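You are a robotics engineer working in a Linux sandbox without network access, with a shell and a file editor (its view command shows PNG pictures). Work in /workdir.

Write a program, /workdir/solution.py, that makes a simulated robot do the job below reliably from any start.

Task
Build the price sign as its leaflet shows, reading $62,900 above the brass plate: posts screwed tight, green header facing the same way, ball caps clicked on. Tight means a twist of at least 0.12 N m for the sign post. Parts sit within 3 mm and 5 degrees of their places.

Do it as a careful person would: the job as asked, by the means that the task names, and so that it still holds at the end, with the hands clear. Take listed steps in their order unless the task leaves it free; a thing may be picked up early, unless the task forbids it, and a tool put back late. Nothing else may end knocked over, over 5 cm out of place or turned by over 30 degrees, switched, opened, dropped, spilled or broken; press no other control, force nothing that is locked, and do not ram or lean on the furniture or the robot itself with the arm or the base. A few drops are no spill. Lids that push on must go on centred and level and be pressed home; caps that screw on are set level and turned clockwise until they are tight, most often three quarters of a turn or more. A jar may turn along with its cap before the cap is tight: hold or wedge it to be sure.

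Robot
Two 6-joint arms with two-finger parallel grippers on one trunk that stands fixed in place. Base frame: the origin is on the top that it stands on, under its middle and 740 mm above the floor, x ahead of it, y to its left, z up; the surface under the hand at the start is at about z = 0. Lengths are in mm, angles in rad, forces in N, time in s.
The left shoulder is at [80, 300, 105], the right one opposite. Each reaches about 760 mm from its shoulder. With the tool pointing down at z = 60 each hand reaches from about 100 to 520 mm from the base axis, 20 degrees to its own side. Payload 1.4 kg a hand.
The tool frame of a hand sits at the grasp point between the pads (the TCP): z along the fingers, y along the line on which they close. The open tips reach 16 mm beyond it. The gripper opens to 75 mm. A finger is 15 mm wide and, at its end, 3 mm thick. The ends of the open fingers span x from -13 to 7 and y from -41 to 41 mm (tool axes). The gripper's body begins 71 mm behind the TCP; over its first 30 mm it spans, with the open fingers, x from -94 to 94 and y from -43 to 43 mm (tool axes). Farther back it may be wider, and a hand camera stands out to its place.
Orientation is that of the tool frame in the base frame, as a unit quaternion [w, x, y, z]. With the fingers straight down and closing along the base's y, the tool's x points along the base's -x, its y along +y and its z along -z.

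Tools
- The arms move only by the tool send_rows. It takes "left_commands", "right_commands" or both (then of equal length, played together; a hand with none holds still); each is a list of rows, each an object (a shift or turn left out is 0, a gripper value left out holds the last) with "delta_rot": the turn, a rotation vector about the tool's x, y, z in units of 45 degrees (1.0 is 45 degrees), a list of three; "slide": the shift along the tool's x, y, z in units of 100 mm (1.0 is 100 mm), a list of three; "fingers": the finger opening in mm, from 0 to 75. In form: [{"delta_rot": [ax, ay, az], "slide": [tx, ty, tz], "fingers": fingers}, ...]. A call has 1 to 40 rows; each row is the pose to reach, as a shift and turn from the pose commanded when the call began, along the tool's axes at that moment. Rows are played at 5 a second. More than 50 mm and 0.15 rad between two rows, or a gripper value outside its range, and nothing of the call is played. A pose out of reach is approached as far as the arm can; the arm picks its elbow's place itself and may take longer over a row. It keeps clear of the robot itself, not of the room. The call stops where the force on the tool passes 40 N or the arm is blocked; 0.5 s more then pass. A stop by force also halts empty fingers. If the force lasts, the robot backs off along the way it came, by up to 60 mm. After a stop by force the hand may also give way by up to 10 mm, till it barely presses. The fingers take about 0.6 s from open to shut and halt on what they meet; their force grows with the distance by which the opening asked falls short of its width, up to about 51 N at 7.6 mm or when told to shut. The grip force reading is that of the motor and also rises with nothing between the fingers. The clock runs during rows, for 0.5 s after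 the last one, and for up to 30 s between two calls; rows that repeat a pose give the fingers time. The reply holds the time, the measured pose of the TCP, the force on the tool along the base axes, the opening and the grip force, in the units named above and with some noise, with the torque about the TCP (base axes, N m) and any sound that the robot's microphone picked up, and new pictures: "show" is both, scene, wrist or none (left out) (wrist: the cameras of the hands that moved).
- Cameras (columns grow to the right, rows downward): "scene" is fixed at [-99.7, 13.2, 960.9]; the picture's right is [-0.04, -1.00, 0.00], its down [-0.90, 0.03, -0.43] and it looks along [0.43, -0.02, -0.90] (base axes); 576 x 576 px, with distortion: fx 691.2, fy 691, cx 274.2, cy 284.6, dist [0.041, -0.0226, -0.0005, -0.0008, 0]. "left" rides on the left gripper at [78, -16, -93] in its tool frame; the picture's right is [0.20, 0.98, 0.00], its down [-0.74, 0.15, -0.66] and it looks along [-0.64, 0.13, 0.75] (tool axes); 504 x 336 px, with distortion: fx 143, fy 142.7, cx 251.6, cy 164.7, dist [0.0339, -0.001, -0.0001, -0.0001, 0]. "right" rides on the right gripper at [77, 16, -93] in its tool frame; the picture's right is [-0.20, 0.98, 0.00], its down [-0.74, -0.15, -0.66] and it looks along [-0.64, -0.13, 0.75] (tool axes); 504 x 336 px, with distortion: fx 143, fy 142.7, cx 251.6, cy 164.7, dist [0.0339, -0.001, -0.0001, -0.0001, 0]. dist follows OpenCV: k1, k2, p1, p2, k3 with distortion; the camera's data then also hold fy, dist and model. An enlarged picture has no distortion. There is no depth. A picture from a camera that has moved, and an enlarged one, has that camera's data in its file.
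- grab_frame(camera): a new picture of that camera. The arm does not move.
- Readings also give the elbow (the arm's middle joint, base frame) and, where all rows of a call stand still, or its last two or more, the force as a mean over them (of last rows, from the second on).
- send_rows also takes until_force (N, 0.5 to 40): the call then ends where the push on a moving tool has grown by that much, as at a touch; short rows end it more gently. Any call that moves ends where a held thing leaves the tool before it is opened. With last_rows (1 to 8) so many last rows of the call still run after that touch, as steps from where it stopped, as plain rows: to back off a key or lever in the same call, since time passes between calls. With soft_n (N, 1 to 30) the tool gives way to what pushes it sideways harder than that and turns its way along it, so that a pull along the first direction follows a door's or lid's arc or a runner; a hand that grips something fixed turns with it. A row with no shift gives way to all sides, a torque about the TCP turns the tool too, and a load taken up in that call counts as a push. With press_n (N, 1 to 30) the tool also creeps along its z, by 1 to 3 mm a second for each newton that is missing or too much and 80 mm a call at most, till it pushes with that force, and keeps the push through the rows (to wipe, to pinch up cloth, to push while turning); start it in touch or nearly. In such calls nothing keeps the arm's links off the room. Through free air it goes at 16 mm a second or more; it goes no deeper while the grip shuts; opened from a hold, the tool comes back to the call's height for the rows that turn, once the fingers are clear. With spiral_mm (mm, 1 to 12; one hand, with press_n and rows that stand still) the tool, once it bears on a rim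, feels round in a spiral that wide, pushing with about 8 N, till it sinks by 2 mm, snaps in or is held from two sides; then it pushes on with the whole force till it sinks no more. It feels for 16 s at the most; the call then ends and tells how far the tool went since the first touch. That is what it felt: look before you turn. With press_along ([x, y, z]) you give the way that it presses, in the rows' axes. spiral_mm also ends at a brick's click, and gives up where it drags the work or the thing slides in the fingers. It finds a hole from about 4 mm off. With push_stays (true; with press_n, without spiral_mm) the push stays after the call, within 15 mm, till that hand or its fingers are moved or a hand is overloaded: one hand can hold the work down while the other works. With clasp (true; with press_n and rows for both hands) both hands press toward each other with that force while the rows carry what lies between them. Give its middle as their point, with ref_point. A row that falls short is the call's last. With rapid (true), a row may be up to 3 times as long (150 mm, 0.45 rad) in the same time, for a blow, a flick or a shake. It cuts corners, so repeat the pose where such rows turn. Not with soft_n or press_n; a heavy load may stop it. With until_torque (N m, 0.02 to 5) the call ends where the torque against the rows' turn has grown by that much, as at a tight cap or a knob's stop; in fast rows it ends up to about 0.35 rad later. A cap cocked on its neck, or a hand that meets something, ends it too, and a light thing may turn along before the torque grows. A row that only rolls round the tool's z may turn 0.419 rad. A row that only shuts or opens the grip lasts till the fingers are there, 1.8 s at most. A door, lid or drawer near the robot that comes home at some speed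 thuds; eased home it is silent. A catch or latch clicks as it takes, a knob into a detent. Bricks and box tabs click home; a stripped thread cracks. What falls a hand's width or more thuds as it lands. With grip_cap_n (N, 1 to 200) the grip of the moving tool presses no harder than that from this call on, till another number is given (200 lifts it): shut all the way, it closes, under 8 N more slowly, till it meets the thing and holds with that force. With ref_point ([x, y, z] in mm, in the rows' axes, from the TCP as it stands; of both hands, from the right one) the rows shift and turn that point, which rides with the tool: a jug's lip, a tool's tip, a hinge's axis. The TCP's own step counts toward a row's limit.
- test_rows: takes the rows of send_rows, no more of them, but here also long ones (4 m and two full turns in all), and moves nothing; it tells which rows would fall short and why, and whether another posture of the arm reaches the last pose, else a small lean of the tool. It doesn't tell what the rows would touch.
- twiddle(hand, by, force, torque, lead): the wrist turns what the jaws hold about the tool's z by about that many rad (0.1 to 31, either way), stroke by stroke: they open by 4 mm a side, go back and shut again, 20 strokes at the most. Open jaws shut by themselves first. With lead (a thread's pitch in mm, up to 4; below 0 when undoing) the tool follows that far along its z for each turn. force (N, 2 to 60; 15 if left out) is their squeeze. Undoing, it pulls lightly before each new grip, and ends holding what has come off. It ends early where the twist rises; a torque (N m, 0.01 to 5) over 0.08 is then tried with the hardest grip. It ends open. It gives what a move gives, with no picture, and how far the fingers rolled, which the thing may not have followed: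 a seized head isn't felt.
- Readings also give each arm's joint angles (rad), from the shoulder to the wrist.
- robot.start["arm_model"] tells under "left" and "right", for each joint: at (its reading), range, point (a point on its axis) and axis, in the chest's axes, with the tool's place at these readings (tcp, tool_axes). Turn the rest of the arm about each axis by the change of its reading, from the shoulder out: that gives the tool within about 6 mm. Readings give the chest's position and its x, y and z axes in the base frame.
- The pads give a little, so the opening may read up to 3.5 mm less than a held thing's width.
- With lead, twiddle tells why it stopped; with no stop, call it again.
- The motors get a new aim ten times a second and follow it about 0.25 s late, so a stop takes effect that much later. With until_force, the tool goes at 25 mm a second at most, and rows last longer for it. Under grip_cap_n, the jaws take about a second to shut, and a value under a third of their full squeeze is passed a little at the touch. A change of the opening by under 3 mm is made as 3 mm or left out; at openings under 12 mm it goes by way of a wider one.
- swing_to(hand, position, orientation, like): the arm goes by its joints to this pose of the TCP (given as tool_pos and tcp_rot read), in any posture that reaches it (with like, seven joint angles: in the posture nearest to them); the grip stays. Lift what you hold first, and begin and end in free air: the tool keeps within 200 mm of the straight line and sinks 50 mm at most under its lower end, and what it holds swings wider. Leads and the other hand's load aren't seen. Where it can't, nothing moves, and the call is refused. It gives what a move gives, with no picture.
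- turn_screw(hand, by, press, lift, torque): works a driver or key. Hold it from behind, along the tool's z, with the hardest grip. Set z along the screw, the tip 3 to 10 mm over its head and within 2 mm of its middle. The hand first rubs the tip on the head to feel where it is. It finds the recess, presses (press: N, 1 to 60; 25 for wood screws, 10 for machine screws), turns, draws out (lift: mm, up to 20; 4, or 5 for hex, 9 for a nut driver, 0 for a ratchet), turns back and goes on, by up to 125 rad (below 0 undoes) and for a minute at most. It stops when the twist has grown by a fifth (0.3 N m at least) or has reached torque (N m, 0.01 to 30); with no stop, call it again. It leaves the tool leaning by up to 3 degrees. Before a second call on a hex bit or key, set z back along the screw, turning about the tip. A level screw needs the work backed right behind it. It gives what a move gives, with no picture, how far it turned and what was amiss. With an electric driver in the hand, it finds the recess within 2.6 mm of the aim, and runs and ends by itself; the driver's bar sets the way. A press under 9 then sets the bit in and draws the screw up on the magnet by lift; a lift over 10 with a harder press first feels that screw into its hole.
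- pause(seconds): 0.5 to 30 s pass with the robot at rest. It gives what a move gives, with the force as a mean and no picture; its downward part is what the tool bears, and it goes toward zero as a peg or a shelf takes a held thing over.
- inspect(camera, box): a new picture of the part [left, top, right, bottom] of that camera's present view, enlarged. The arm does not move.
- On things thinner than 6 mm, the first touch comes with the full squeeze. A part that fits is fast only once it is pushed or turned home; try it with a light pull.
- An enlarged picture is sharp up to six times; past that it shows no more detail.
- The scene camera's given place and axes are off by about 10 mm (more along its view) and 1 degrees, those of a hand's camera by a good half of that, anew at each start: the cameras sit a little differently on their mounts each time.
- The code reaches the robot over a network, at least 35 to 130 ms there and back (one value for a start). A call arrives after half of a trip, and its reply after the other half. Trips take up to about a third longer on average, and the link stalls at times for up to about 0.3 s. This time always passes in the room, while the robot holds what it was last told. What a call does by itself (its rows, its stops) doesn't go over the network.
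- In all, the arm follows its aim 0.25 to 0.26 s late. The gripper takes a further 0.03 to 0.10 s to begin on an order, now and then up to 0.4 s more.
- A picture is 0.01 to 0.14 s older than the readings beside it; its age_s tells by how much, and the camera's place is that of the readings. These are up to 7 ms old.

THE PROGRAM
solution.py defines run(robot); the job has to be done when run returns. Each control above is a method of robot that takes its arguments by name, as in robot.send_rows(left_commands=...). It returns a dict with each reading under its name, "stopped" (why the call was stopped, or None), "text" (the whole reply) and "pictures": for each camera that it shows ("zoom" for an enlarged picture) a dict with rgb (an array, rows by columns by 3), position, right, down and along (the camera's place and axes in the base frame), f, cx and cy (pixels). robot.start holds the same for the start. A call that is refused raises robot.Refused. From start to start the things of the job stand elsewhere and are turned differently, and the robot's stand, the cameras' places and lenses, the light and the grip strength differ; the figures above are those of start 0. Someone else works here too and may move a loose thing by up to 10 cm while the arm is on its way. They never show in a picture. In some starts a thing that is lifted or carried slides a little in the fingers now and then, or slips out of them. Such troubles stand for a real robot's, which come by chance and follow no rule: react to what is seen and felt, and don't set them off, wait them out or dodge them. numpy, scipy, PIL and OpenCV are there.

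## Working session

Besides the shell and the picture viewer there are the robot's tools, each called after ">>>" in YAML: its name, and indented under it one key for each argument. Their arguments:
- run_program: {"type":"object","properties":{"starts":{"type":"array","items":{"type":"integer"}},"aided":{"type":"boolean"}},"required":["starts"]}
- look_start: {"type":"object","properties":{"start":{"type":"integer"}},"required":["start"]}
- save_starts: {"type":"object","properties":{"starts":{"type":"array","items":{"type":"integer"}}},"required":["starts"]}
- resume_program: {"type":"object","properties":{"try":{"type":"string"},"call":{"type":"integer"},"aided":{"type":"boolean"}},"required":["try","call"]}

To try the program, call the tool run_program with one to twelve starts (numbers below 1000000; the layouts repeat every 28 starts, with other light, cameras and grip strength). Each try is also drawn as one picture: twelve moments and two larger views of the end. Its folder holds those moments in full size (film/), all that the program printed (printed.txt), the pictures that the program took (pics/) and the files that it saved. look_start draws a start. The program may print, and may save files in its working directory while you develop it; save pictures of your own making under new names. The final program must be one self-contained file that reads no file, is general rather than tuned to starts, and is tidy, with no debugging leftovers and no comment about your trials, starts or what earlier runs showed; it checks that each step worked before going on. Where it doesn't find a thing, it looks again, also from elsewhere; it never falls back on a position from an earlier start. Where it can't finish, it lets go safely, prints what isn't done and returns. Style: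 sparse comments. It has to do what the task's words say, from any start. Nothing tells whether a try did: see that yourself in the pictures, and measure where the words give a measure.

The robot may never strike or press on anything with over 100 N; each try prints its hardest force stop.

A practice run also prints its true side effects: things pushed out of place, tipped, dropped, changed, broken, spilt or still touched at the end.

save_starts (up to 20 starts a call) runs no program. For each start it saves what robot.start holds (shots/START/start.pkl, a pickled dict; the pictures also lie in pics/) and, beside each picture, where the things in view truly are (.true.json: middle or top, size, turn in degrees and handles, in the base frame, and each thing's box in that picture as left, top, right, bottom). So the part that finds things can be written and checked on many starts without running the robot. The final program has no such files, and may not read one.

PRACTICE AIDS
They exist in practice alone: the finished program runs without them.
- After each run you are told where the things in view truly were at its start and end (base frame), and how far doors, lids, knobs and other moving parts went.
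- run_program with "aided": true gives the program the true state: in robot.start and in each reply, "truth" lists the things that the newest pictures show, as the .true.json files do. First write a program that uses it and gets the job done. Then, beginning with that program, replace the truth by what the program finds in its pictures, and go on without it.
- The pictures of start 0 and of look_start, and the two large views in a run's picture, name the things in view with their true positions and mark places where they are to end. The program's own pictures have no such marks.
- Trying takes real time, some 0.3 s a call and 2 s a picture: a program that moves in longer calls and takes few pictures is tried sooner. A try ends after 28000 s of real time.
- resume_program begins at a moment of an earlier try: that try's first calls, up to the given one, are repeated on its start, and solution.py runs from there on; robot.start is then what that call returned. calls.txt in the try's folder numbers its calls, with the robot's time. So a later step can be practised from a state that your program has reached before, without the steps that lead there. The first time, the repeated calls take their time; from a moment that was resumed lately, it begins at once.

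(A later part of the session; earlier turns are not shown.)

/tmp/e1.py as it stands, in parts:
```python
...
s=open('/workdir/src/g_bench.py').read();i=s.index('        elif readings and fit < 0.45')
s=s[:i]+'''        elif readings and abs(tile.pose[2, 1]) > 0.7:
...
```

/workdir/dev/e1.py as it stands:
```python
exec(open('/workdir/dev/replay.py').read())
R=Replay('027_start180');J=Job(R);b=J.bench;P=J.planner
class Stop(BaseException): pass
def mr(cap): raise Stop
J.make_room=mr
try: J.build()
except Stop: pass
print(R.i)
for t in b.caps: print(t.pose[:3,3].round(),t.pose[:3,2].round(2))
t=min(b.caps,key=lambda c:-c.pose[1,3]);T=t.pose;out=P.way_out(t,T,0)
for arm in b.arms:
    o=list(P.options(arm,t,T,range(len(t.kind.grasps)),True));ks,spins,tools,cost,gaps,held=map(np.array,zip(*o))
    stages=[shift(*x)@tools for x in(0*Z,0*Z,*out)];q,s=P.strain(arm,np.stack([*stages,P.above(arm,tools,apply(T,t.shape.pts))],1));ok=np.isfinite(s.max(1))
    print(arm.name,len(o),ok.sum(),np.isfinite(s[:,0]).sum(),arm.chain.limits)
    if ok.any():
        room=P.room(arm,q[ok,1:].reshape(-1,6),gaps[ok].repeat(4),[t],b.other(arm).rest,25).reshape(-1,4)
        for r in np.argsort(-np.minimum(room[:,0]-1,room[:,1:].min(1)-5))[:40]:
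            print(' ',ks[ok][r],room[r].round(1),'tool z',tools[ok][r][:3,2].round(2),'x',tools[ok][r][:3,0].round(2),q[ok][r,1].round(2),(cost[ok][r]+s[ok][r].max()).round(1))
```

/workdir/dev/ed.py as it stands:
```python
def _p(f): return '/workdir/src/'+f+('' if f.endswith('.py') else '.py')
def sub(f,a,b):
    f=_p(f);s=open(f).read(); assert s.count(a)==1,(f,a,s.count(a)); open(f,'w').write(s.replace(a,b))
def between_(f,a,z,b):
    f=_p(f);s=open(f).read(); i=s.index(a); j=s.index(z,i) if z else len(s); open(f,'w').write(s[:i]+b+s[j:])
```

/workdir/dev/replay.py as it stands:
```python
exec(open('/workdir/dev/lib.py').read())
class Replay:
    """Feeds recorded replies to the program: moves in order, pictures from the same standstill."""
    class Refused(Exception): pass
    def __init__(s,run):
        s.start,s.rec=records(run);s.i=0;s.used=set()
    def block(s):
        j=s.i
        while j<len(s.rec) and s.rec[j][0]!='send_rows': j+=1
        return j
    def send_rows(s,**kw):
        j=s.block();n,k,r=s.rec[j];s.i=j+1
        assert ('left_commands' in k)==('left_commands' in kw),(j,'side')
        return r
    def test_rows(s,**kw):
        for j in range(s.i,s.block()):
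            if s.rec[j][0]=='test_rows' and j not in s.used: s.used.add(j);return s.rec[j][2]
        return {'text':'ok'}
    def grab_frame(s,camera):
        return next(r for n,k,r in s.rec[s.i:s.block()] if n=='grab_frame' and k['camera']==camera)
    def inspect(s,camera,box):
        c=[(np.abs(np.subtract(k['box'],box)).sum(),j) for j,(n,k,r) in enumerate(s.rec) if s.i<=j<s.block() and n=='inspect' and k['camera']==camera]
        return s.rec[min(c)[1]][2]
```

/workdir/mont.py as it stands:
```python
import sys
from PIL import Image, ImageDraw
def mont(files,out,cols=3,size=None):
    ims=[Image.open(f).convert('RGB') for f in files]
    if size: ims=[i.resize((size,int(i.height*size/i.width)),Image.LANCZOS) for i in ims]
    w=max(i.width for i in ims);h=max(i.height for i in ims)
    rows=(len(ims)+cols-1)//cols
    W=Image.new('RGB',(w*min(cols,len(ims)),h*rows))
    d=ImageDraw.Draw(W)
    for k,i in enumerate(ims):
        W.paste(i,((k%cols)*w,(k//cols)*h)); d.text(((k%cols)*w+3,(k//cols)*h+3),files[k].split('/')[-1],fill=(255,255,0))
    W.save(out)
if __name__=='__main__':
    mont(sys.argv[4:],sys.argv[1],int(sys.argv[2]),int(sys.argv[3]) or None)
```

```bash
cd /workdir; cat >> dev/replay.py <<'E'

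    def pause(s,**kw):
        for j in range(s.i,s.block()):
            if s.rec[j][0]=='pause' and j not in s.used: s.used.add(j);return s.rec[j][2]
        return s.rec[s.i-1][2]
E
export OMP_NUM_THREADS=1 OPENBLAS_NUM_THREADS=1; python3 dev/e1.py
```

```text
43
[ 235. -310.   10.] [ 0.94 -0.33  0.09]
[110. 202.  10.] [-0.22  0.97  0.09]
left 294 178 183 [[-2.58 -1.54  0.03 -1.54  0.03 -2.06]
 [ 3.02  2.06  3.05  1.54  3.11  2.06]]
  20 [ 0.3 13.6 13.6 16.2] tool z [ 0.03  0.08 -1.  ] x [-0.95  0.33  0.  ] [ 0.93 -0.46  2.61  1.05  1.65  0.6 ] 12.7
  20 [-0.5  9.1  9.1 10.3] tool z [-0.27  0.02 -0.96] x [-0.94 -0.24  0.26] [ 0.49 -0.25  2.57  1.08  1.47  0.72] 4.8
  20 [-0.5 15.5 15.5 22.5] tool z [-0.25  0.1  -0.96] x [-0.97  0.03  0.26] [ 0.64 -0.2   2.53  1.08  1.51  0.59] 8.7
  20 [-0.5 11.8 11.8 25.2] tool z [-0.22  0.16 -0.96] x [-0.92  0.29  0.26] [ 0.78 -0.17  2.51  1.08  1.54  0.45] 12.6
  20 [-0.8 15.2 15.2 22.6] tool z [-0.5  -0.04 -0.86] x [-0.83 -0.24  0.5 ] [0.35 0.03 2.49 1.11 1.37 0.55] 4.8
  20 [-0.8  8.6  8.6 23.1] tool z [-0.5   0.1  -0.86] x [-0.87  0.    0.5 ] [0.52 0.08 2.44 1.13 1.42 0.45] 8.7
  20 [-1.6 11.6 11.6 27.1] tool z [-0.17  0.21 -0.96] x [-0.83  0.49  0.26] [ 0.89 -0.15  2.5   1.08  1.57  0.35] 15.8
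  20 [ 0.3 -0.8 -0.8  3.6] tool z [ 0.    0.09 -1.  ] x [-1.    0.05 -0.  ] [ 0.83 -0.47  2.62  1.06  1.64  0.78] 8.8
  20 [-6.6  9.9  9.9 10.2] tool z [-0.47 -0.18 -0.86] x [-0.74 -0.46  0.5 ] [ 0.17 -0.04  2.56  1.09  1.32  0.64] 8.8
  20 [-8.2  6.5  6.5 15.7] tool z [-0.45  0.23 -0.86] x [-0.83  0.24  0.5 ] [0.69 0.12 2.4  1.15 1.47 0.36] 12.6
  15 [-8.9  8.5  8.5 17.1] tool z [-0.42  0.26 -0.87] x [-0.73  0.46  0.5 ] [0.74 0.12 2.39 1.15 1.49 0.16] 13.9
  13 [-9.1  5.5  5.5 12.6] tool z [-0.22  0.14 -0.97] x [-0.82  0.51  0.26] [ 0.78 -0.19  2.52  1.07  1.52  0.22] 14.0
  20 [-7.4 -6.2 -6.2 -2.2] tool z [-0.27 -0.05 -0.96] x [-0.83 -0.49  0.26] [ 0.35 -0.32  2.61  1.09  1.44  0.86] 8.8
  21 [-10.5  -0.3  -0.3   0.4] tool z [ 0.4   0.31 -0.86] x [0.78 0.38 0.5 ] [ 1.91 -0.07  2.59  1.09  1.85 -0.68] 8.8
  20 [-10.6   3.3   3.3  12.5] tool z [-0.38  0.33 -0.86] x [-0.76  0.42  0.5 ] [0.82 0.14 2.38 1.15 1.52 0.28] 15.8
  21 [-13.2   1.4   1.4   4.9] tool z [ 0.12  0.24 -0.96] x [0.7  0.67 0.26] [ 1.57 -0.28  2.59  1.08  1.69 -0.78] 12.7
  20 [-11.4 -10.4 -10.4  -9.2] tool z [-0.41 -0.3  -0.86] x [-0.58 -0.64  0.5 ] [-0.01 -0.13  2.63  1.08  1.28  0.73] 12.7
  21 [-15.    0.5   0.5  -0.6] tool z [ 0.3   0.41 -0.86] x [0.64 0.58 0.5 ] [ 1.73  0.01  2.52  1.1   1.8  -0.59] 12.6
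  15 [-15.5  -1.6  -1.6   8.1] tool z [-0.35  0.35 -0.87] x [-0.61  0.61  0.5 ] [0.87 0.14 2.38 1.15 1.53 0.08] 10.7
  21 [ -7.8 -11.6 -11.6  -7.3] tool z [ 0.19  0.2  -0.96] x [0.86 0.45 0.26] [ 1.71 -0.36  2.64  1.1   1.73 -0.92] 8.8
  20 [ -5.8 -11.7 -11.7  -5.9] tool z [-0.02  0.08 -1.  ] x [-0.97 -0.23  0.  ] [ 0.73 -0.5   2.63  1.09  1.63  0.96] 4.9
  20 [-15.7  -2.4  -2.4  24.5] tool z [ 0.05  0.07 -1.  ] x [-0.85  0.53 -0.  ] [ 1.01 -0.46  2.61  1.04  1.65  0.45] 15.9
  20 [-16.4  -0.4  -0.4  -0.8] tool z [-0.54 -0.46 -0.7 ] x [-0.46 -0.54  0.7 ] [-0.15  0.19  2.57  1.09  1.2   0.54] 12.7
  20 [-16.4  -0.4  -0.4  19.3] tool z [-0.65 -0.29 -0.7 ] x [-0.59 -0.4   0.7 ] [0.06 0.26 2.48 1.13 1.24 0.48] 8.8
  20 [-16.4  -0.4  -0.4   6. ] tool z [-0.7 -0.1 -0.7] x [-0.68 -0.22  0.7 ] [0.26 0.32 2.4  1.17 1.3  0.42] 4.8
  20 [-16.4  -6.3  -6.3  -0.9] tool z [-0.7  0.1 -0.7] x [-0.71 -0.02  0.7 ] [0.45 0.37 2.34 1.21 1.36 0.35] 8.7
  20 [-16.4  -6.2  -6.2   5. ] tool z [-0.65  0.29 -0.7 ] x [-0.69  0.17  0.7 ] [0.63 0.4  2.28 1.24 1.43 0.28] 12.6
  21 [-16.5  -1.7  -1.7  -2.1] tool z [ 0.2   0.46 -0.86] x [0.5  0.71 0.5 ] [ 1.59  0.06  2.47  1.12  1.76 -0.51] 15.8
  21 [-16.4 -12.6 -12.6 -12.2] tool z [ 0.68  0.22 -0.7 ] x [0.7 0.1 0.7] [ 2.25  0.16  2.62  1.07  1.96 -0.56] 4.9
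  17 [-16.7 -11.4 -11.4   1.4] tool z [-0.6   0.37 -0.71] x [-0.6   0.37  0.71] [0.72 0.41 2.27 1.25 1.46 0.12] 14.0
  21 [-16.9  -0.4  -0.4  11.8] tool z [ 0.59  0.4  -0.7 ] x [0.65 0.29 0.7 ] [ 2.03  0.24  2.52  1.11  1.93 -0.51] 8.8
  21 [-17.4  -8.5  -8.5  -3.2] tool z [-0.07  0.05 -1.  ] x [ 0.53  0.85 -0.  ] [ 1.24 -0.49  2.62  1.08  1.52 -0.89] 15.9
  21 [-17.6  11.9  11.9  14.1] tool z [ 0.07  0.26 -0.96] x [0.53 0.81 0.26] [ 1.46 -0.23  2.56  1.08  1.67 -0.67] 15.8
  21 [-14.1 -14.8 -14.8  -8.6] tool z [-0.06  0.06 -1.  ] x [0.71 0.71 0.  ] [ 1.31 -0.51  2.64  1.1   1.53 -1.04] 12.7
  20 [-18.9 -14.3 -14.3 -12.1] tool z [ 0.27 -0.   -0.96] x [-0.91  0.34 -0.26] [ 1.19 -0.72  2.69  1.07  1.83  0.83] 12.8
  20 [-13.4 -15.6 -15.6 -11.3] tool z [-0.24 -0.12 -0.96] x [-0.67 -0.7   0.26] [ 0.21 -0.41  2.66  1.11  1.41  0.99] 12.7
  20 [-19.8 -15.3 -15.3  -2. ] tool z [-0.57  0.43 -0.7 ] x [-0.63  0.32  0.7 ] [0.78 0.42 2.26 1.25 1.48 0.22] 15.9
  20 [-12.1 -16.3 -16.3  -8. ] tool z [ 0.4   0.31 -0.86] x [-0.78 -0.38 -0.5 ] [ 1.44 -0.46  2.63  1.27  2.03  1.99] 10.5
  21 [-11.2 -16.4 -16.4 -10. ] tool z [-0.04  0.08 -1.  ] x [ 0.87  0.48 -0.  ] [ 1.4  -0.55  2.66  1.13  1.54 -1.23] 8.9
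  20 [-11.2 -16.7 -16.7 -10.2] tool z [-0.04  0.08 -1.  ] x [-0.87 -0.48  0.  ] [ 0.64 -0.53  2.65  1.12  1.61  1.15] 8.8
right 294 80 89 [[-2.58 -1.54  0.03 -1.54  0.03 -2.06]
 [ 3.02  2.06  3.05  1.54  3.11  2.06]]
  13 [ 2.7 14.8 14.8  7.4] tool z [-0.22  0.14 -0.97] x [-0.82  0.51  0.26] [1.32 0.95 0.92 1.19 1.31 1.89] 12.6
  16 [ 2.7  6.6  6.6 16.7] tool z [-0.6   0.37 -0.71] x [ 0.6  -0.37 -0.71] [ 1.31  0.86  1.1   0.89  0.82 -1.15] 12.2
  14 [ 2.4 10.  10.   9.9] tool z [ 0.03  0.5  -0.87] x [-0.05 -0.86 -0.5 ] [ 1.47  0.72  1.31  0.59  1.54 -0.03] 4.7
  14 [ 2.4 15.3 15.3 17. ] tool z [-0.11  0.49 -0.87] x [ 0.19 -0.84 -0.5 ] [ 1.44  0.73  1.28  0.63  1.39 -0.3 ] 0.8
  14 [ 2.4 15.3 15.3 22.7] tool z [-0.35  0.35 -0.87] x [ 0.61 -0.61 -0.5 ] [ 1.4   0.86  1.03  0.92  1.14 -0.88] 8.8
  14 [ 2.4 18.4 18.4 17.9] tool z [-0.42  0.26 -0.87] x [ 0.73 -0.46 -0.5 ] [ 1.39  0.97  0.83  1.13  1.08 -1.14] 12.1
  16 [ 2.7  5.5  5.5 10.8] tool z [ 0.04  0.71 -0.71] x [-0.04 -0.71 -0.71] [ 1.47  0.54  1.73  0.09  1.53 -0.03] 4.7
  20 [ 0.3 16.3 16.3 17.9] tool z [ 0.05  0.07 -1.  ] x [-0.85  0.53 -0.  ] [1.42 0.91 0.92 1.23 1.59 1.98] 15.3
  20 [ 0.3 16.3 16.3 26.9] tool z [ 0.03  0.08 -1.  ] x [-0.95  0.33  0.  ] [1.4  0.96 0.83 1.26 1.57 1.74] 11.2
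  20 [ 0.3 16.3 16.3 26.5] tool z [ 0.    0.09 -1.  ] x [-1.    0.05 -0.  ] [1.39 1.06 0.65 1.34 1.55 1.44] 7.4
  20 [-0.5  9.6  9.6 10.2] tool z [ 0.26  0.07 -0.96] x [-0.96  0.07 -0.26] [1.48 1.02 0.7  1.32 1.82 1.53] 7.3
  20 [-0.5 11.9 11.9 12.4] tool z [ 0.23  0.14 -0.96] x [-0.95 -0.2  -0.26] [1.47 0.98 0.78 1.21 1.78 1.24] 3.0
  20 [-0.5 14.3 14.3 15.3] tool z [ 0.19  0.2  -0.96] x [-0.86 -0.45 -0.26] [1.46 0.97 0.81 1.14 1.72 0.95] 6.8
  20 [-0.5 15.5 15.5 18.2] tool z [ 0.12  0.24 -0.96] x [-0.7  -0.67 -0.26] [1.45 0.98 0.79 1.11 1.65 0.67] 10.6
  20 [-0.5 15.5 15.5 20.5] tool z [ 0.07  0.26 -0.96] x [-0.53 -0.81 -0.26] [1.44 1.   0.75 1.11 1.59 0.44] 13.8
  21 [-0.5  5.8  5.8  5.2] tool z [-0.17  0.21 -0.96] x [ 0.83 -0.49 -0.26] [ 1.49  0.97  0.8   1.17  1.37 -1.08] 13.9
  21 [-0.5  8.4  8.4  8.2] tool z [-0.22  0.16 -0.96] x [ 0.92 -0.29 -0.26] [ 1.48  0.99  0.76  1.24  1.33 -1.32] 11.0
  20 [-0.5 11.8 11.8 25.3] tool z [-0.22  0.16 -0.96] x [-0.92  0.29  0.26] [1.31 0.94 0.95 1.14 1.31 1.65] 10.9
  21 [-0.5 12.3 12.3 12.9] tool z [-0.25  0.1  -0.96] x [ 0.97 -0.03 -0.26] [ 1.47  1.03  0.67  1.36  1.29 -1.62] 7.6
  21 [-0.5 15.5 15.5 21.3] tool z [-0.65  0.29 -0.7 ] x [ 0.69 -0.17 -0.7 ] [ 1.3   0.92  1.    1.07  0.78 -1.47] 11.1
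  14 [2.4 3.5 3.5 3.4] tool z [ 0.16  0.47 -0.87] x [-0.28 -0.82 -0.5 ] [1.5  0.73 1.29 0.62 1.69 0.24] 8.6
  14 [-0.7 15.3 15.3 24.6] tool z [-0.24  0.44 -0.87] x [ 0.42 -0.76 -0.5 ] [ 1.42  0.78  1.19  0.74  1.25 -0.58] 4.8
  20 [-0.8  7.4  7.4  8.5] tool z [ 0.2   0.46 -0.86] x [-0.5  -0.71 -0.5 ] [1.48 0.7  1.33 0.6  1.72 0.46] 13.8
  20 [-0.8 11.6 11.6 22.2] tool z [-0.17  0.21 -0.96] x [-0.83  0.49  0.26] [1.33 0.82 1.17 0.99 1.34 1.9 ] 14.6
  21 [-0.8 15.2 15.2 22.7] tool z [-0.38  0.33 -0.86] x [ 0.76 -0.42 -0.5 ] [ 1.41  0.82  1.11  0.92  1.11 -1.13] 14.0
  21 [-0.8 15.2 15.2 26. ] tool z [-0.45  0.23 -0.86] x [ 0.83 -0.24 -0.5 ] [ 1.39  0.92  0.92  1.12  1.06 -1.39] 10.9
  20 [-0.7  1.8  1.8  2.8] tool z [ 0.3   0.41 -0.86] x [-0.64 -0.58 -0.5 ] [1.51 0.72 1.29 0.67 1.84 0.69] 10.6
  21 [-0.5  0.6  0.6 15.3] tool z [-0.57  0.43 -0.7 ] x [ 0.63 -0.32 -0.7 ] [ 1.32  0.75  1.31  0.7   0.85 -1.15] 14.1
  14 [-1.3 -1.4 -1.4 -1.4] tool z [ 0.26  0.42 -0.87] x [-0.46 -0.73 -0.5 ] [1.52 0.76 1.23 0.69 1.81 0.46] 11.8
  15 [-6.6  8.5  8.5 17. ] tool z [-0.42  0.26 -0.87] x [-0.73  0.46  0.5 ] [1.24 0.9  1.13 0.98 1.05 1.84] 12.4
  16 [-2.6 -2.7 -2.7 -2.8] tool z [ 0.23  0.67 -0.71] x [-0.23 -0.67 -0.71] [1.53 0.55 1.7  0.12 1.77 0.22] 8.6
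  20 [-3.6 -3.7 -3.7 -2.4] tool z [ 0.32  0.63 -0.7 ] x [-0.43 -0.57 -0.7 ] [1.53 0.55 1.71 0.15 1.87 0.45] 13.8
  20 [-8.1  6.5  6.5 15.6] tool z [-0.45  0.23 -0.86] x [-0.83  0.24  0.5 ] [1.24 0.97 1.01 1.08 1.04 1.57] 11.0
  20 [-4.4 -4.4 -4.4 -3.6] tool z [ 0.4   0.31 -0.86] x [-0.78 -0.38 -0.5 ] [1.53 0.78 1.18 0.82 1.96 0.99] 6.8
  20 [-10.6   3.3   3.3  12.5] tool z [-0.38  0.33 -0.86] x [-0.76  0.42  0.5 ] [1.25 0.8  1.32 0.8  1.07 1.85] 14.4
  21 [-6.8 -6.7 -6.7 -6.2] tool z [-0.02  0.08 -1.  ] x [0.97 0.23 0.  ] [ 1.55  0.94  0.86  1.25  1.54 -1.82] 3.3
  20 [-9.6 -9.6 -9.6 -9.2] tool z [ 0.47  0.19 -0.86] x [-0.85 -0.15 -0.5 ] [1.56 0.88 0.99 1.05 2.05 1.3 ] 3.0
  21 [-10.9 -10.8 -10.8 -10.7] tool z [ 0.    0.09 -1.  ] x [ 1.   -0.05  0.  ] [ 1.56  1.03  0.71  1.32  1.56 -1.52] 7.8
  20 [-16.4  -6.2  -6.2   4.9] tool z [-0.65  0.29 -0.7 ] x [-0.69  0.17  0.7 ] [1.18 1.05 0.99 1.07 0.77 1.49] 11.1
  17 [-16.7 -11.5 -11.5   1.4] tool z [-0.6   0.37 -0.71] x [-0.6   0.37  0.71] [1.19 0.91 1.27 0.79 0.79 1.82] 12.5
```

```bash
cd /workdir; grep -n -A4 "def cap_grasps" src_v24/d_parts.py; grep -n -A3 "^FINGER_BALLS" src_v24/d_parts.py; grep -n -A32 "def holds" src_v24/h_plan.py | grep -n "room\|clear"; grep -n -A16 "def room" src_v24/h_plan.py | grep -n "pts\[:, 2\]"; grep -E "^PICK cap" runs/02[1-4]*/log.txt | awk '{print $4,$5}' | sort | uniq -c
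```

```text
102:FINGER_BALLS = np.array([(x, y, z, r) for z, y, r, xs in (
103-    (14, 1.5, 2, (-4, 4)), (7, 2, 3, (-9, 4)), (-1, 3, 3.5, (-14, -5, 4)), (-13, 4, 5, (-22, -9, 4)),
104-    (-24, 6, 7, (-29, -13, 2)), (-36, 8, 9, (-45, -30, -15, 0)), (-47, 9, 11, (-64, -44)),
105-    (-59, 9, 13, (-83, -58, -32, -4))) for x in xs], float)
25:98-            room = self.room(arm, q[rows, 1:].reshape(-1, 6), grasp.gap, [thing], self.bench.other(arm).rest, slack)
26:99-            room = room.reshape(-1, 4)
27:100-            cost[rows] += np.where((room > [1, 3, 6, 6]).all(1), 3 * ramp(-room[:, 1:].min(1), -25, 0) ** 2, np.inf)
10:47-        gaps = np.minimum(self.gaps(pts, [arm.held, *ignore], slack), pts[:, 2])
      9 left 0
      3 left 10
      3 left 11
      3 left 14
      1 left 16
      1 left 20
     12 left 4
      2 left 5
      1 left 7
      4 left 8
      9 right 0
      3 right 10
      2 right 2
      1 right 21
      4 right 4
      8 right 6
      8 right 8
```

```bash
cd /workdir; grep -n "cap_grasps\|BALL \* Z\|18 \* Z" src_v24/d_parts.py; sed -n '/^def grasps/,/^def tile/p' src_v24/d_parts.py; sed -n 150,230p runs/024_start124/log.txt | cut -c1-200 | grep -v "test_rows every"
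```

```text
def grasps(z, width, tilts, spins=(0,), back=0., cost=0., opening=22, roll=0):
    """Grasps round the point z of a part's axis, from its top, tilted about the closing line and then rolled."""
    return [Grasp(shift(z=z) @ turn(Z, spin * DEG) @ DOWN @ turn(Y, tilt * DEG) @ flat(0, 0, roll * DEG, -back),
                  width, width + opening, cost + (tilt / 45) ** 2 * (not back), back)
            for spin in spins for tilt in tilts]


def tile_grasps():
   #53 test_rows right hand would fall short: row 19, 20 (row 19: the arm would meet the robot's body; short by 8.0 mm and 0.035 rad; no clear posture reaches the last pose from here)
   #54 test_rows right hand would fall short: row 19, 20 (row 19: the arm would meet the robot's body; short by 4.0 mm and 0.017 rad; no clear posture reaches the last pose from here)
   #55 test_rows right hand would fall short: row 19, 20 (row 19: the arm would meet the robot's body; short by 4.0 mm and 0.017 rad; no clear posture reaches the last pose from here)
   #56 test_rows right hand would fall short: row 20 (row 20: the arm would meet the robot's body; short by 22.0 mm and 0.07 rad; no clear posture reaches the last pose from here)
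BARRED [array([ 1.42,  0.79,  1.18,  0.74,  1.25, -0.58]), array([ 1.42,  0.78,  1.13,  0.8 ,  1.25, -0.58]), array([ 1.42,  0.78,  1.13,  0.8 ,  1.25, -0.58]), array([ 1.42,  0.77,  1.07,  0.87,  1.2
   #61 test_rows right hand would fall short: row 19, 20 (row 19: the arm would meet the robot's body; short by 7.0 mm and 0.017 rad; no clear posture reaches the last pose from here)
   #62 test_rows right hand would fall short: row 19, 20 (row 19: the arm would meet the robot's body; short by 4.0 mm and 0.017 rad; no clear posture reaches the last pose from here)
   #63 test_rows right hand would fall short: row 19, 20 (row 19: the arm would meet the robot's body; short by 4.0 mm and 0.017 rad; no clear posture reaches the last pose from here)
   #64 test_rows right hand would fall short: row 20 (row 20: the arm would meet the robot's body; short by 23.0 mm and 0.052 rad; no clear posture reaches the last pose from here)
BARRED [array([ 1.46,  0.54,  1.73,  0.08,  1.53, -0.03]), array([ 1.46,  0.52,  1.7 ,  0.14,  1.53, -0.03]), array([ 1.46,  0.52,  1.7 ,  0.14,  1.53, -0.03]), array([ 1.46,  0.49,  1.65,  0.21,  1.5
 []
PICK cap None right 21 [115.7 200.4  10.4]
  route 4 5 lack 0 ends [38.4 13.4]
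   #73 send_rows right joints allow a turn about the tool's z of: [2.967, -1.222]
  right 16 rows {} at [264.4 105.1 171.2] F [-1.9 -3.8 -2.1] M [ 0.03 -0.06 -0.05] gap 58.0 None 117.3
   #74 send_rows right joints allow a turn about the tool's z of: [0.0, -0.349]
  right 15 rows {'show': 'wrist'} at [110.  215.5  55. ] F [1.9 2.4 1.8] M [-0.04  0.05  0.  ] gap 58.0 None 120.8
  saw {'cap': 0.8, 'plinth': 0.72}
  snap 25 right
   #75 send_rows right joints allow a turn about the tool's z of: [0.0, -0.349]
  right 1 rows {} at [112.4 218.3  54.2] F [0.1 0.7 0.1] M [-0.04  0.05 -0.02] gap 58.0 None 121.9
  err [-0.21  0.86  0.99] [-0.03 -0.12 -0.29]
  saw {'cap': 0.65, 'plinth': 0.21}
  saw {'cap': 0.64}
  snap 26 right
  saw {'plinth': 0.21}
  snap 27 right
  saw {'cap': 0.64}
  saw {'cap': 0.85}
  RETRIED cap 0.85 [0.64, 0.85] 2.1
  snap 28 right
   #77 send_rows right joints allow a turn about the tool's z of: [0.175, -0.349]
  right 5 rows {'until_force': 15} at [113.7 217.8  18.4] F [-1.2 -2.2  2. ] M [-0.01  0.03  0.01] gap 58.0 None 124.6
  err [-0.5   0.41  1.5 ] [ 0.42 -0.48 -0.16]
  saw {'cap': 0.62, 'plinth': 0.3}
  saw {'cap': 0.62}
  snap 29 right
  saw {'plinth': 0.5}
  snap 30 right
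  saw {'cap': 0.51}
  saw {'cap': 0.76}
  RETRIED cap 0.76 [0.51, 0.76] 3.4
  snap 31 right
   #79 send_rows right joints allow a turn about the tool's z of: [0.0, -0.175]
  right 1 rows {} at [113.3 217.6  18.2] F [4.8 3.5 7.6] M [-0.27  0.13  0.13] gap 57.9 None 125.9
  err [2.12 0.31 1.26] [-0.22 -0.32 -0.07]
   #80 send_rows right joints allow a turn about the tool's z of: [0.0, -0.175]
  right 3 rows {'grip_cap_n': 200} at [111.2 214.   17.5] F [-0.8 -6.4  3.3] M [0.   0.09 0.  ] gap 36.1 None 127.3
   #81 send_rows right joints allow a turn about the tool's z of: [0.0, -0.175]
  right 3 rows {} at [110.8 213.6  27.4] F [ 0.4 -0.2 -1.2] M [0.05 0.05 0.  ] gap 36.1 None 128.4
  err [-0.39 -0.46 -6.1 ] [-0.    0.35 -0.15]
  saw {'cap': 0.69, 'plinth': 0.23}
  saw {'cap': 0.69}
  snap 32 right
 []
PUT cap right [ 270.  -240.    10.4]
  route 4 5 lack 0 ends [ 9.9 16. ]
   #87 send_rows right hand out of reach, approached as far as the arm can: row 1 (row 1: the arm would meet the robot's body; short by 24.0 mm and 0.052 rad) right joints allow a turn about the tool'
  right 16 rows {} at [111.3 215.3  34. ] F [-1.2 -4.2 -1. ] M [ 0.04  0.01 -0.03] gap 36.1 None 129.9
   #88 send_rows right joints allow a turn about the tool's z of: [2.618, -1.745]
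  right 26 rows {'show': 'wrist'} at [ 284.1 -250.8   34.6] F [0.3 0.4 1.4] M [ 0.02  0.06 -0.02] gap 36.1 None 135.7
```

```bash
cd /workdir; grep -nE "TROUBLE|STEP|EXAMINED|DROPPED|FAILED" runs/027_start170/log.txt | cut -c1-170; grep -nE "TROUBLE|STEP|EXAMINED|DROPPED|FAILED" runs/027_start188/log.txt | cut -c1-170 | head -40
```

```text
214:STEP tile 1
268:TROUBLE the left arm was stopped: forced drop #1
270:DROPPED tile
340:EXAMINED tile [306.  -6.  19.] off [-6.  4. -2.] tilt 90 90 $ snaps 43 47
589:STEP tile 2
711:STEP tile 3
799:STEP tile 4
854:TROUBLE the left arm was stopped: forced drop #2
856:DROPPED tile
944:EXAMINED tile [279. 104.  37.] off [-8.  3.  3.] tilt 148 34 None snaps 102 106
978:TROUBLE the tile could not be read #3
1040:TROUBLE the tile could not be read #4
1098:TROUBLE the tile could not be read #5
1099:FAILED
1103:STEP tile 5
1151:TROUBLE the right arm was stopped: forced drop #6
1153:DROPPED tile
1243:EXAMINED tile [307. -25.  33.] off [-7. 17. 12.] tilt 0 90 None snaps 152 156
1352:TROUBLE the tile could not be read #7
1496:TROUBLE the tile could not be read #8
1642:TROUBLE the tile could not be read #9
1643:FAILED
1647:STEP tile 6
1761:TROUBLE the tile could not be read #10
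1863:EXAMINED tile [308. -37.  21.] off [-6.  5.  0.] tilt 90 90 0 snaps 270 274
2223:STEP left post
2279:TROUBLE the left arm was stopped: forced drop #11
2281:DROPPED post
2329:EXAMINED post [262. 229.  20.] off [-11.   3.   9.] tilt 80 90 None snaps 330 334
2369:TROUBLE the post is not where it was #12
2437:TROUBLE the post is not where it was #13
2503:TROUBLE the post is not where it was #14
2504:FAILED
136:STEP tile 1
183:TROUBLE the right arm was stopped: forced drop #1
185:DROPPED tile
271:EXAMINED tile [212.  99.  10.] off [-2. -1.  5.] tilt 88 90 None snaps 37 41
707:STEP tile 2
815:STEP tile 3
863:TROUBLE the right arm was stopped: forced drop #2
865:DROPPED tile
946:EXAMINED tile [ 261. -116.   12.] off [-1.  1.  7.] tilt 90 90 None snaps 118 122
1038:TROUBLE the tile is not where it was #3
1402:TROUBLE the tile is not where it was #4
1509:EXAMINED tile [235. 173.  12.] off [-2. -1.  7.] tilt 92 90 None snaps 210 214
1869:TROUBLE the tile could not be read #5
1870:FAILED
1874:STEP tile 4
1929:TROUBLE the left arm was stopped: forced drop #6
1931:DROPPED tile
2028:EXAMINED tile [186. -22.  46.] off [ 4. -2. -1.] tilt 86 90 None snaps 285 289
2443:STEP tile 5
2499:TROUBLE the right arm was stopped: forced drop #7
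2501:DROPPED tile
2602:EXAMINED tile [ 269. -184.   21.] off [ 0. -2. -0.] tilt 124 58 None snaps 361 365
2920:STEP tile 6
2965:TROUBLE the left arm was stopped: forced drop #8
2967:DROPPED tile
3069:EXAMINED tile [328.  65.  16.] off [-2. -2.  2.] tilt 110 105 None snaps 423 427
3476:STEP left post
3527:TROUBLE the left arm was stopped: forced drop #9
3529:DROPPED post
3583:EXAMINED post [488.  47.  46.] off [-0. -2. -0.] tilt 0 0 None snaps 494 498
3957:STEP right post
4004:TROUBLE the right arm was stopped: forced drop #10
4006:DROPPED post
4055:EXAMINED post [ 249. -331.   46.] off [ 1. -4. -0.] tilt 0 0 None snaps 542 546
4352:STEP header
4398:TROUBLE the right arm was stopped: forced drop #11
4400:DROPPED header
4464:EXAMINED header [ 482. -200.   40.] off [-0. -1.  0.] tilt 0 0 heading snaps 577 581
4570:STEP left cap
4623:TROUBLE the left arm was stopped: forced drop #12
```

```bash
cd /workdir; r=runs/027_start170; python3 mont.py v/a.png 4 400 $r/s102.jpg $r/s103.jpg $r/s104.jpg $r/s105.jpg $r/s152.jpg $r/s153.jpg $r/s154.jpg $r/s155.jpg $r/s330.jpg $r/s331.jpg $r/s332.jpg $r/s333.jpg; sed -n 2290,2330p $r/log.txt | grep -E "small|snap" | cut -c1-150;  sed -n 1160,1243p $r/log.txt | grep -E "small|snap" | cut -c1-150
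```

```text
  snap 323 scene
  snap 324 scene
  snap 325 scene
  snap 326 scene
  snap 327 scene
  snap 328 scene
small post 0 1.0 0 [0.85] [264. 230.  11.] [-1.  0.  0.] True
small post 1 1.0 0 [0.94] [264. 230.   8.] [-1.    0.01 -0.06] True
  snap 329 scene
  snap 330 left
  snap 331 left
small post 0 1.0 0 [0.71 0.32] [258. 227.  32.] [-0.98 -0.19 -0.01] True
small post 1 1.0 0 [0.98 0.52] [261. 229.  20.] [-0.99 -0.15 -0.08] True
small post 0 1.0 1 [0.47 0.36] [266. 229.  31.] [-0.4  -0.92 -0.01] True
small post 1 1.0 1 [0.83 0.7 ] [262. 229.  20.] [-0.34 -0.92  0.18] True
  snap 332 scene
  snap 333 left
EXAMINED post [262. 229.  20.] off [-11.   3.   9.] tilt 80 90 None snaps 330 334
  snap 143 scene
  snap 144 scene
  snap 145 scene
  snap 146 scene
  snap 147 scene
  snap 148 scene
  snap 149 scene
  snap 150 scene
small tile 0 0.84 0 [0.44] [306. -25.  33.] [0. 0. 1.] True
small tile 1 0.84 0 [0.67] [304. -24.  31.] [-0.04 -0.1   0.99] True
small tile 0 0.8 0 [0.22] [307. -41.  12.] [0.37 0.93 0.02] True
small tile 1 0.8 0 [0.24] [307. -41.  12.] [0.37 0.93 0.02] True
small tile 0 1.0 0 [0.37] [315. -40.  21.] [-1.  0.  0.] True
small tile 1 1.0 0 [0.64] [313. -39.  22.] [-0.96 -0.26 -0.12] True
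  snap 151 scene
  snap 152 right
  snap 153 right
small tile 0 0.84 0 [0.41 0.79] [307. -25.  33.] [0. 0. 1.] True
small tile 1 0.84 0 [0.7 0.4] [304. -24.  33.] [-0.04 -0.11  0.99] True
small tile 0 0.57 0 [0.23 0.24] [294. -31.  39.] [0.19 0.42 0.89] True
small tile 1 0.57 0 [0.28 0.75] [308. -33.  36.] [ 0.29 -0.02  0.96] True
small tile 0 1.0 0 [0.35 0.96] [308. -38.  21.] [-1.  0.  0.] True
small tile 1 1.0 0 [0.67 0.43] [313. -39.  20.] [-0.96 -0.25 -0.12] True
small tile 0 0.92 1 [0.81 0.38] [307. -26.  33.] [0. 0. 1.] True
small tile 1 0.92 1 [0.66 0.4 ] [306. -26.  30.] [0.01 0.01 1.  ] True
small tile 0 0.57 1 [0.33 0.34] [300. -40.  49.] [0.91 0.42 0.01] True
small tile 1 0.57 1 [0.36 0.43] [306. -36.  46.] [ 0.97 -0.22  0.09] True
small tile 0 1.0 1 [0.66 0.02] [305. -39.  87.] [-1.  0.  0.] True
small tile 1 1.0 1 [0.59 0.26] [305. -38.  84.] [-1.    0.    0.02] True
  snap 154 scene
  snap 155 right
EXAMINED tile [307. -25.  33.] off [-7. 17. 12.] tilt 0 90 None snaps 152 156
```

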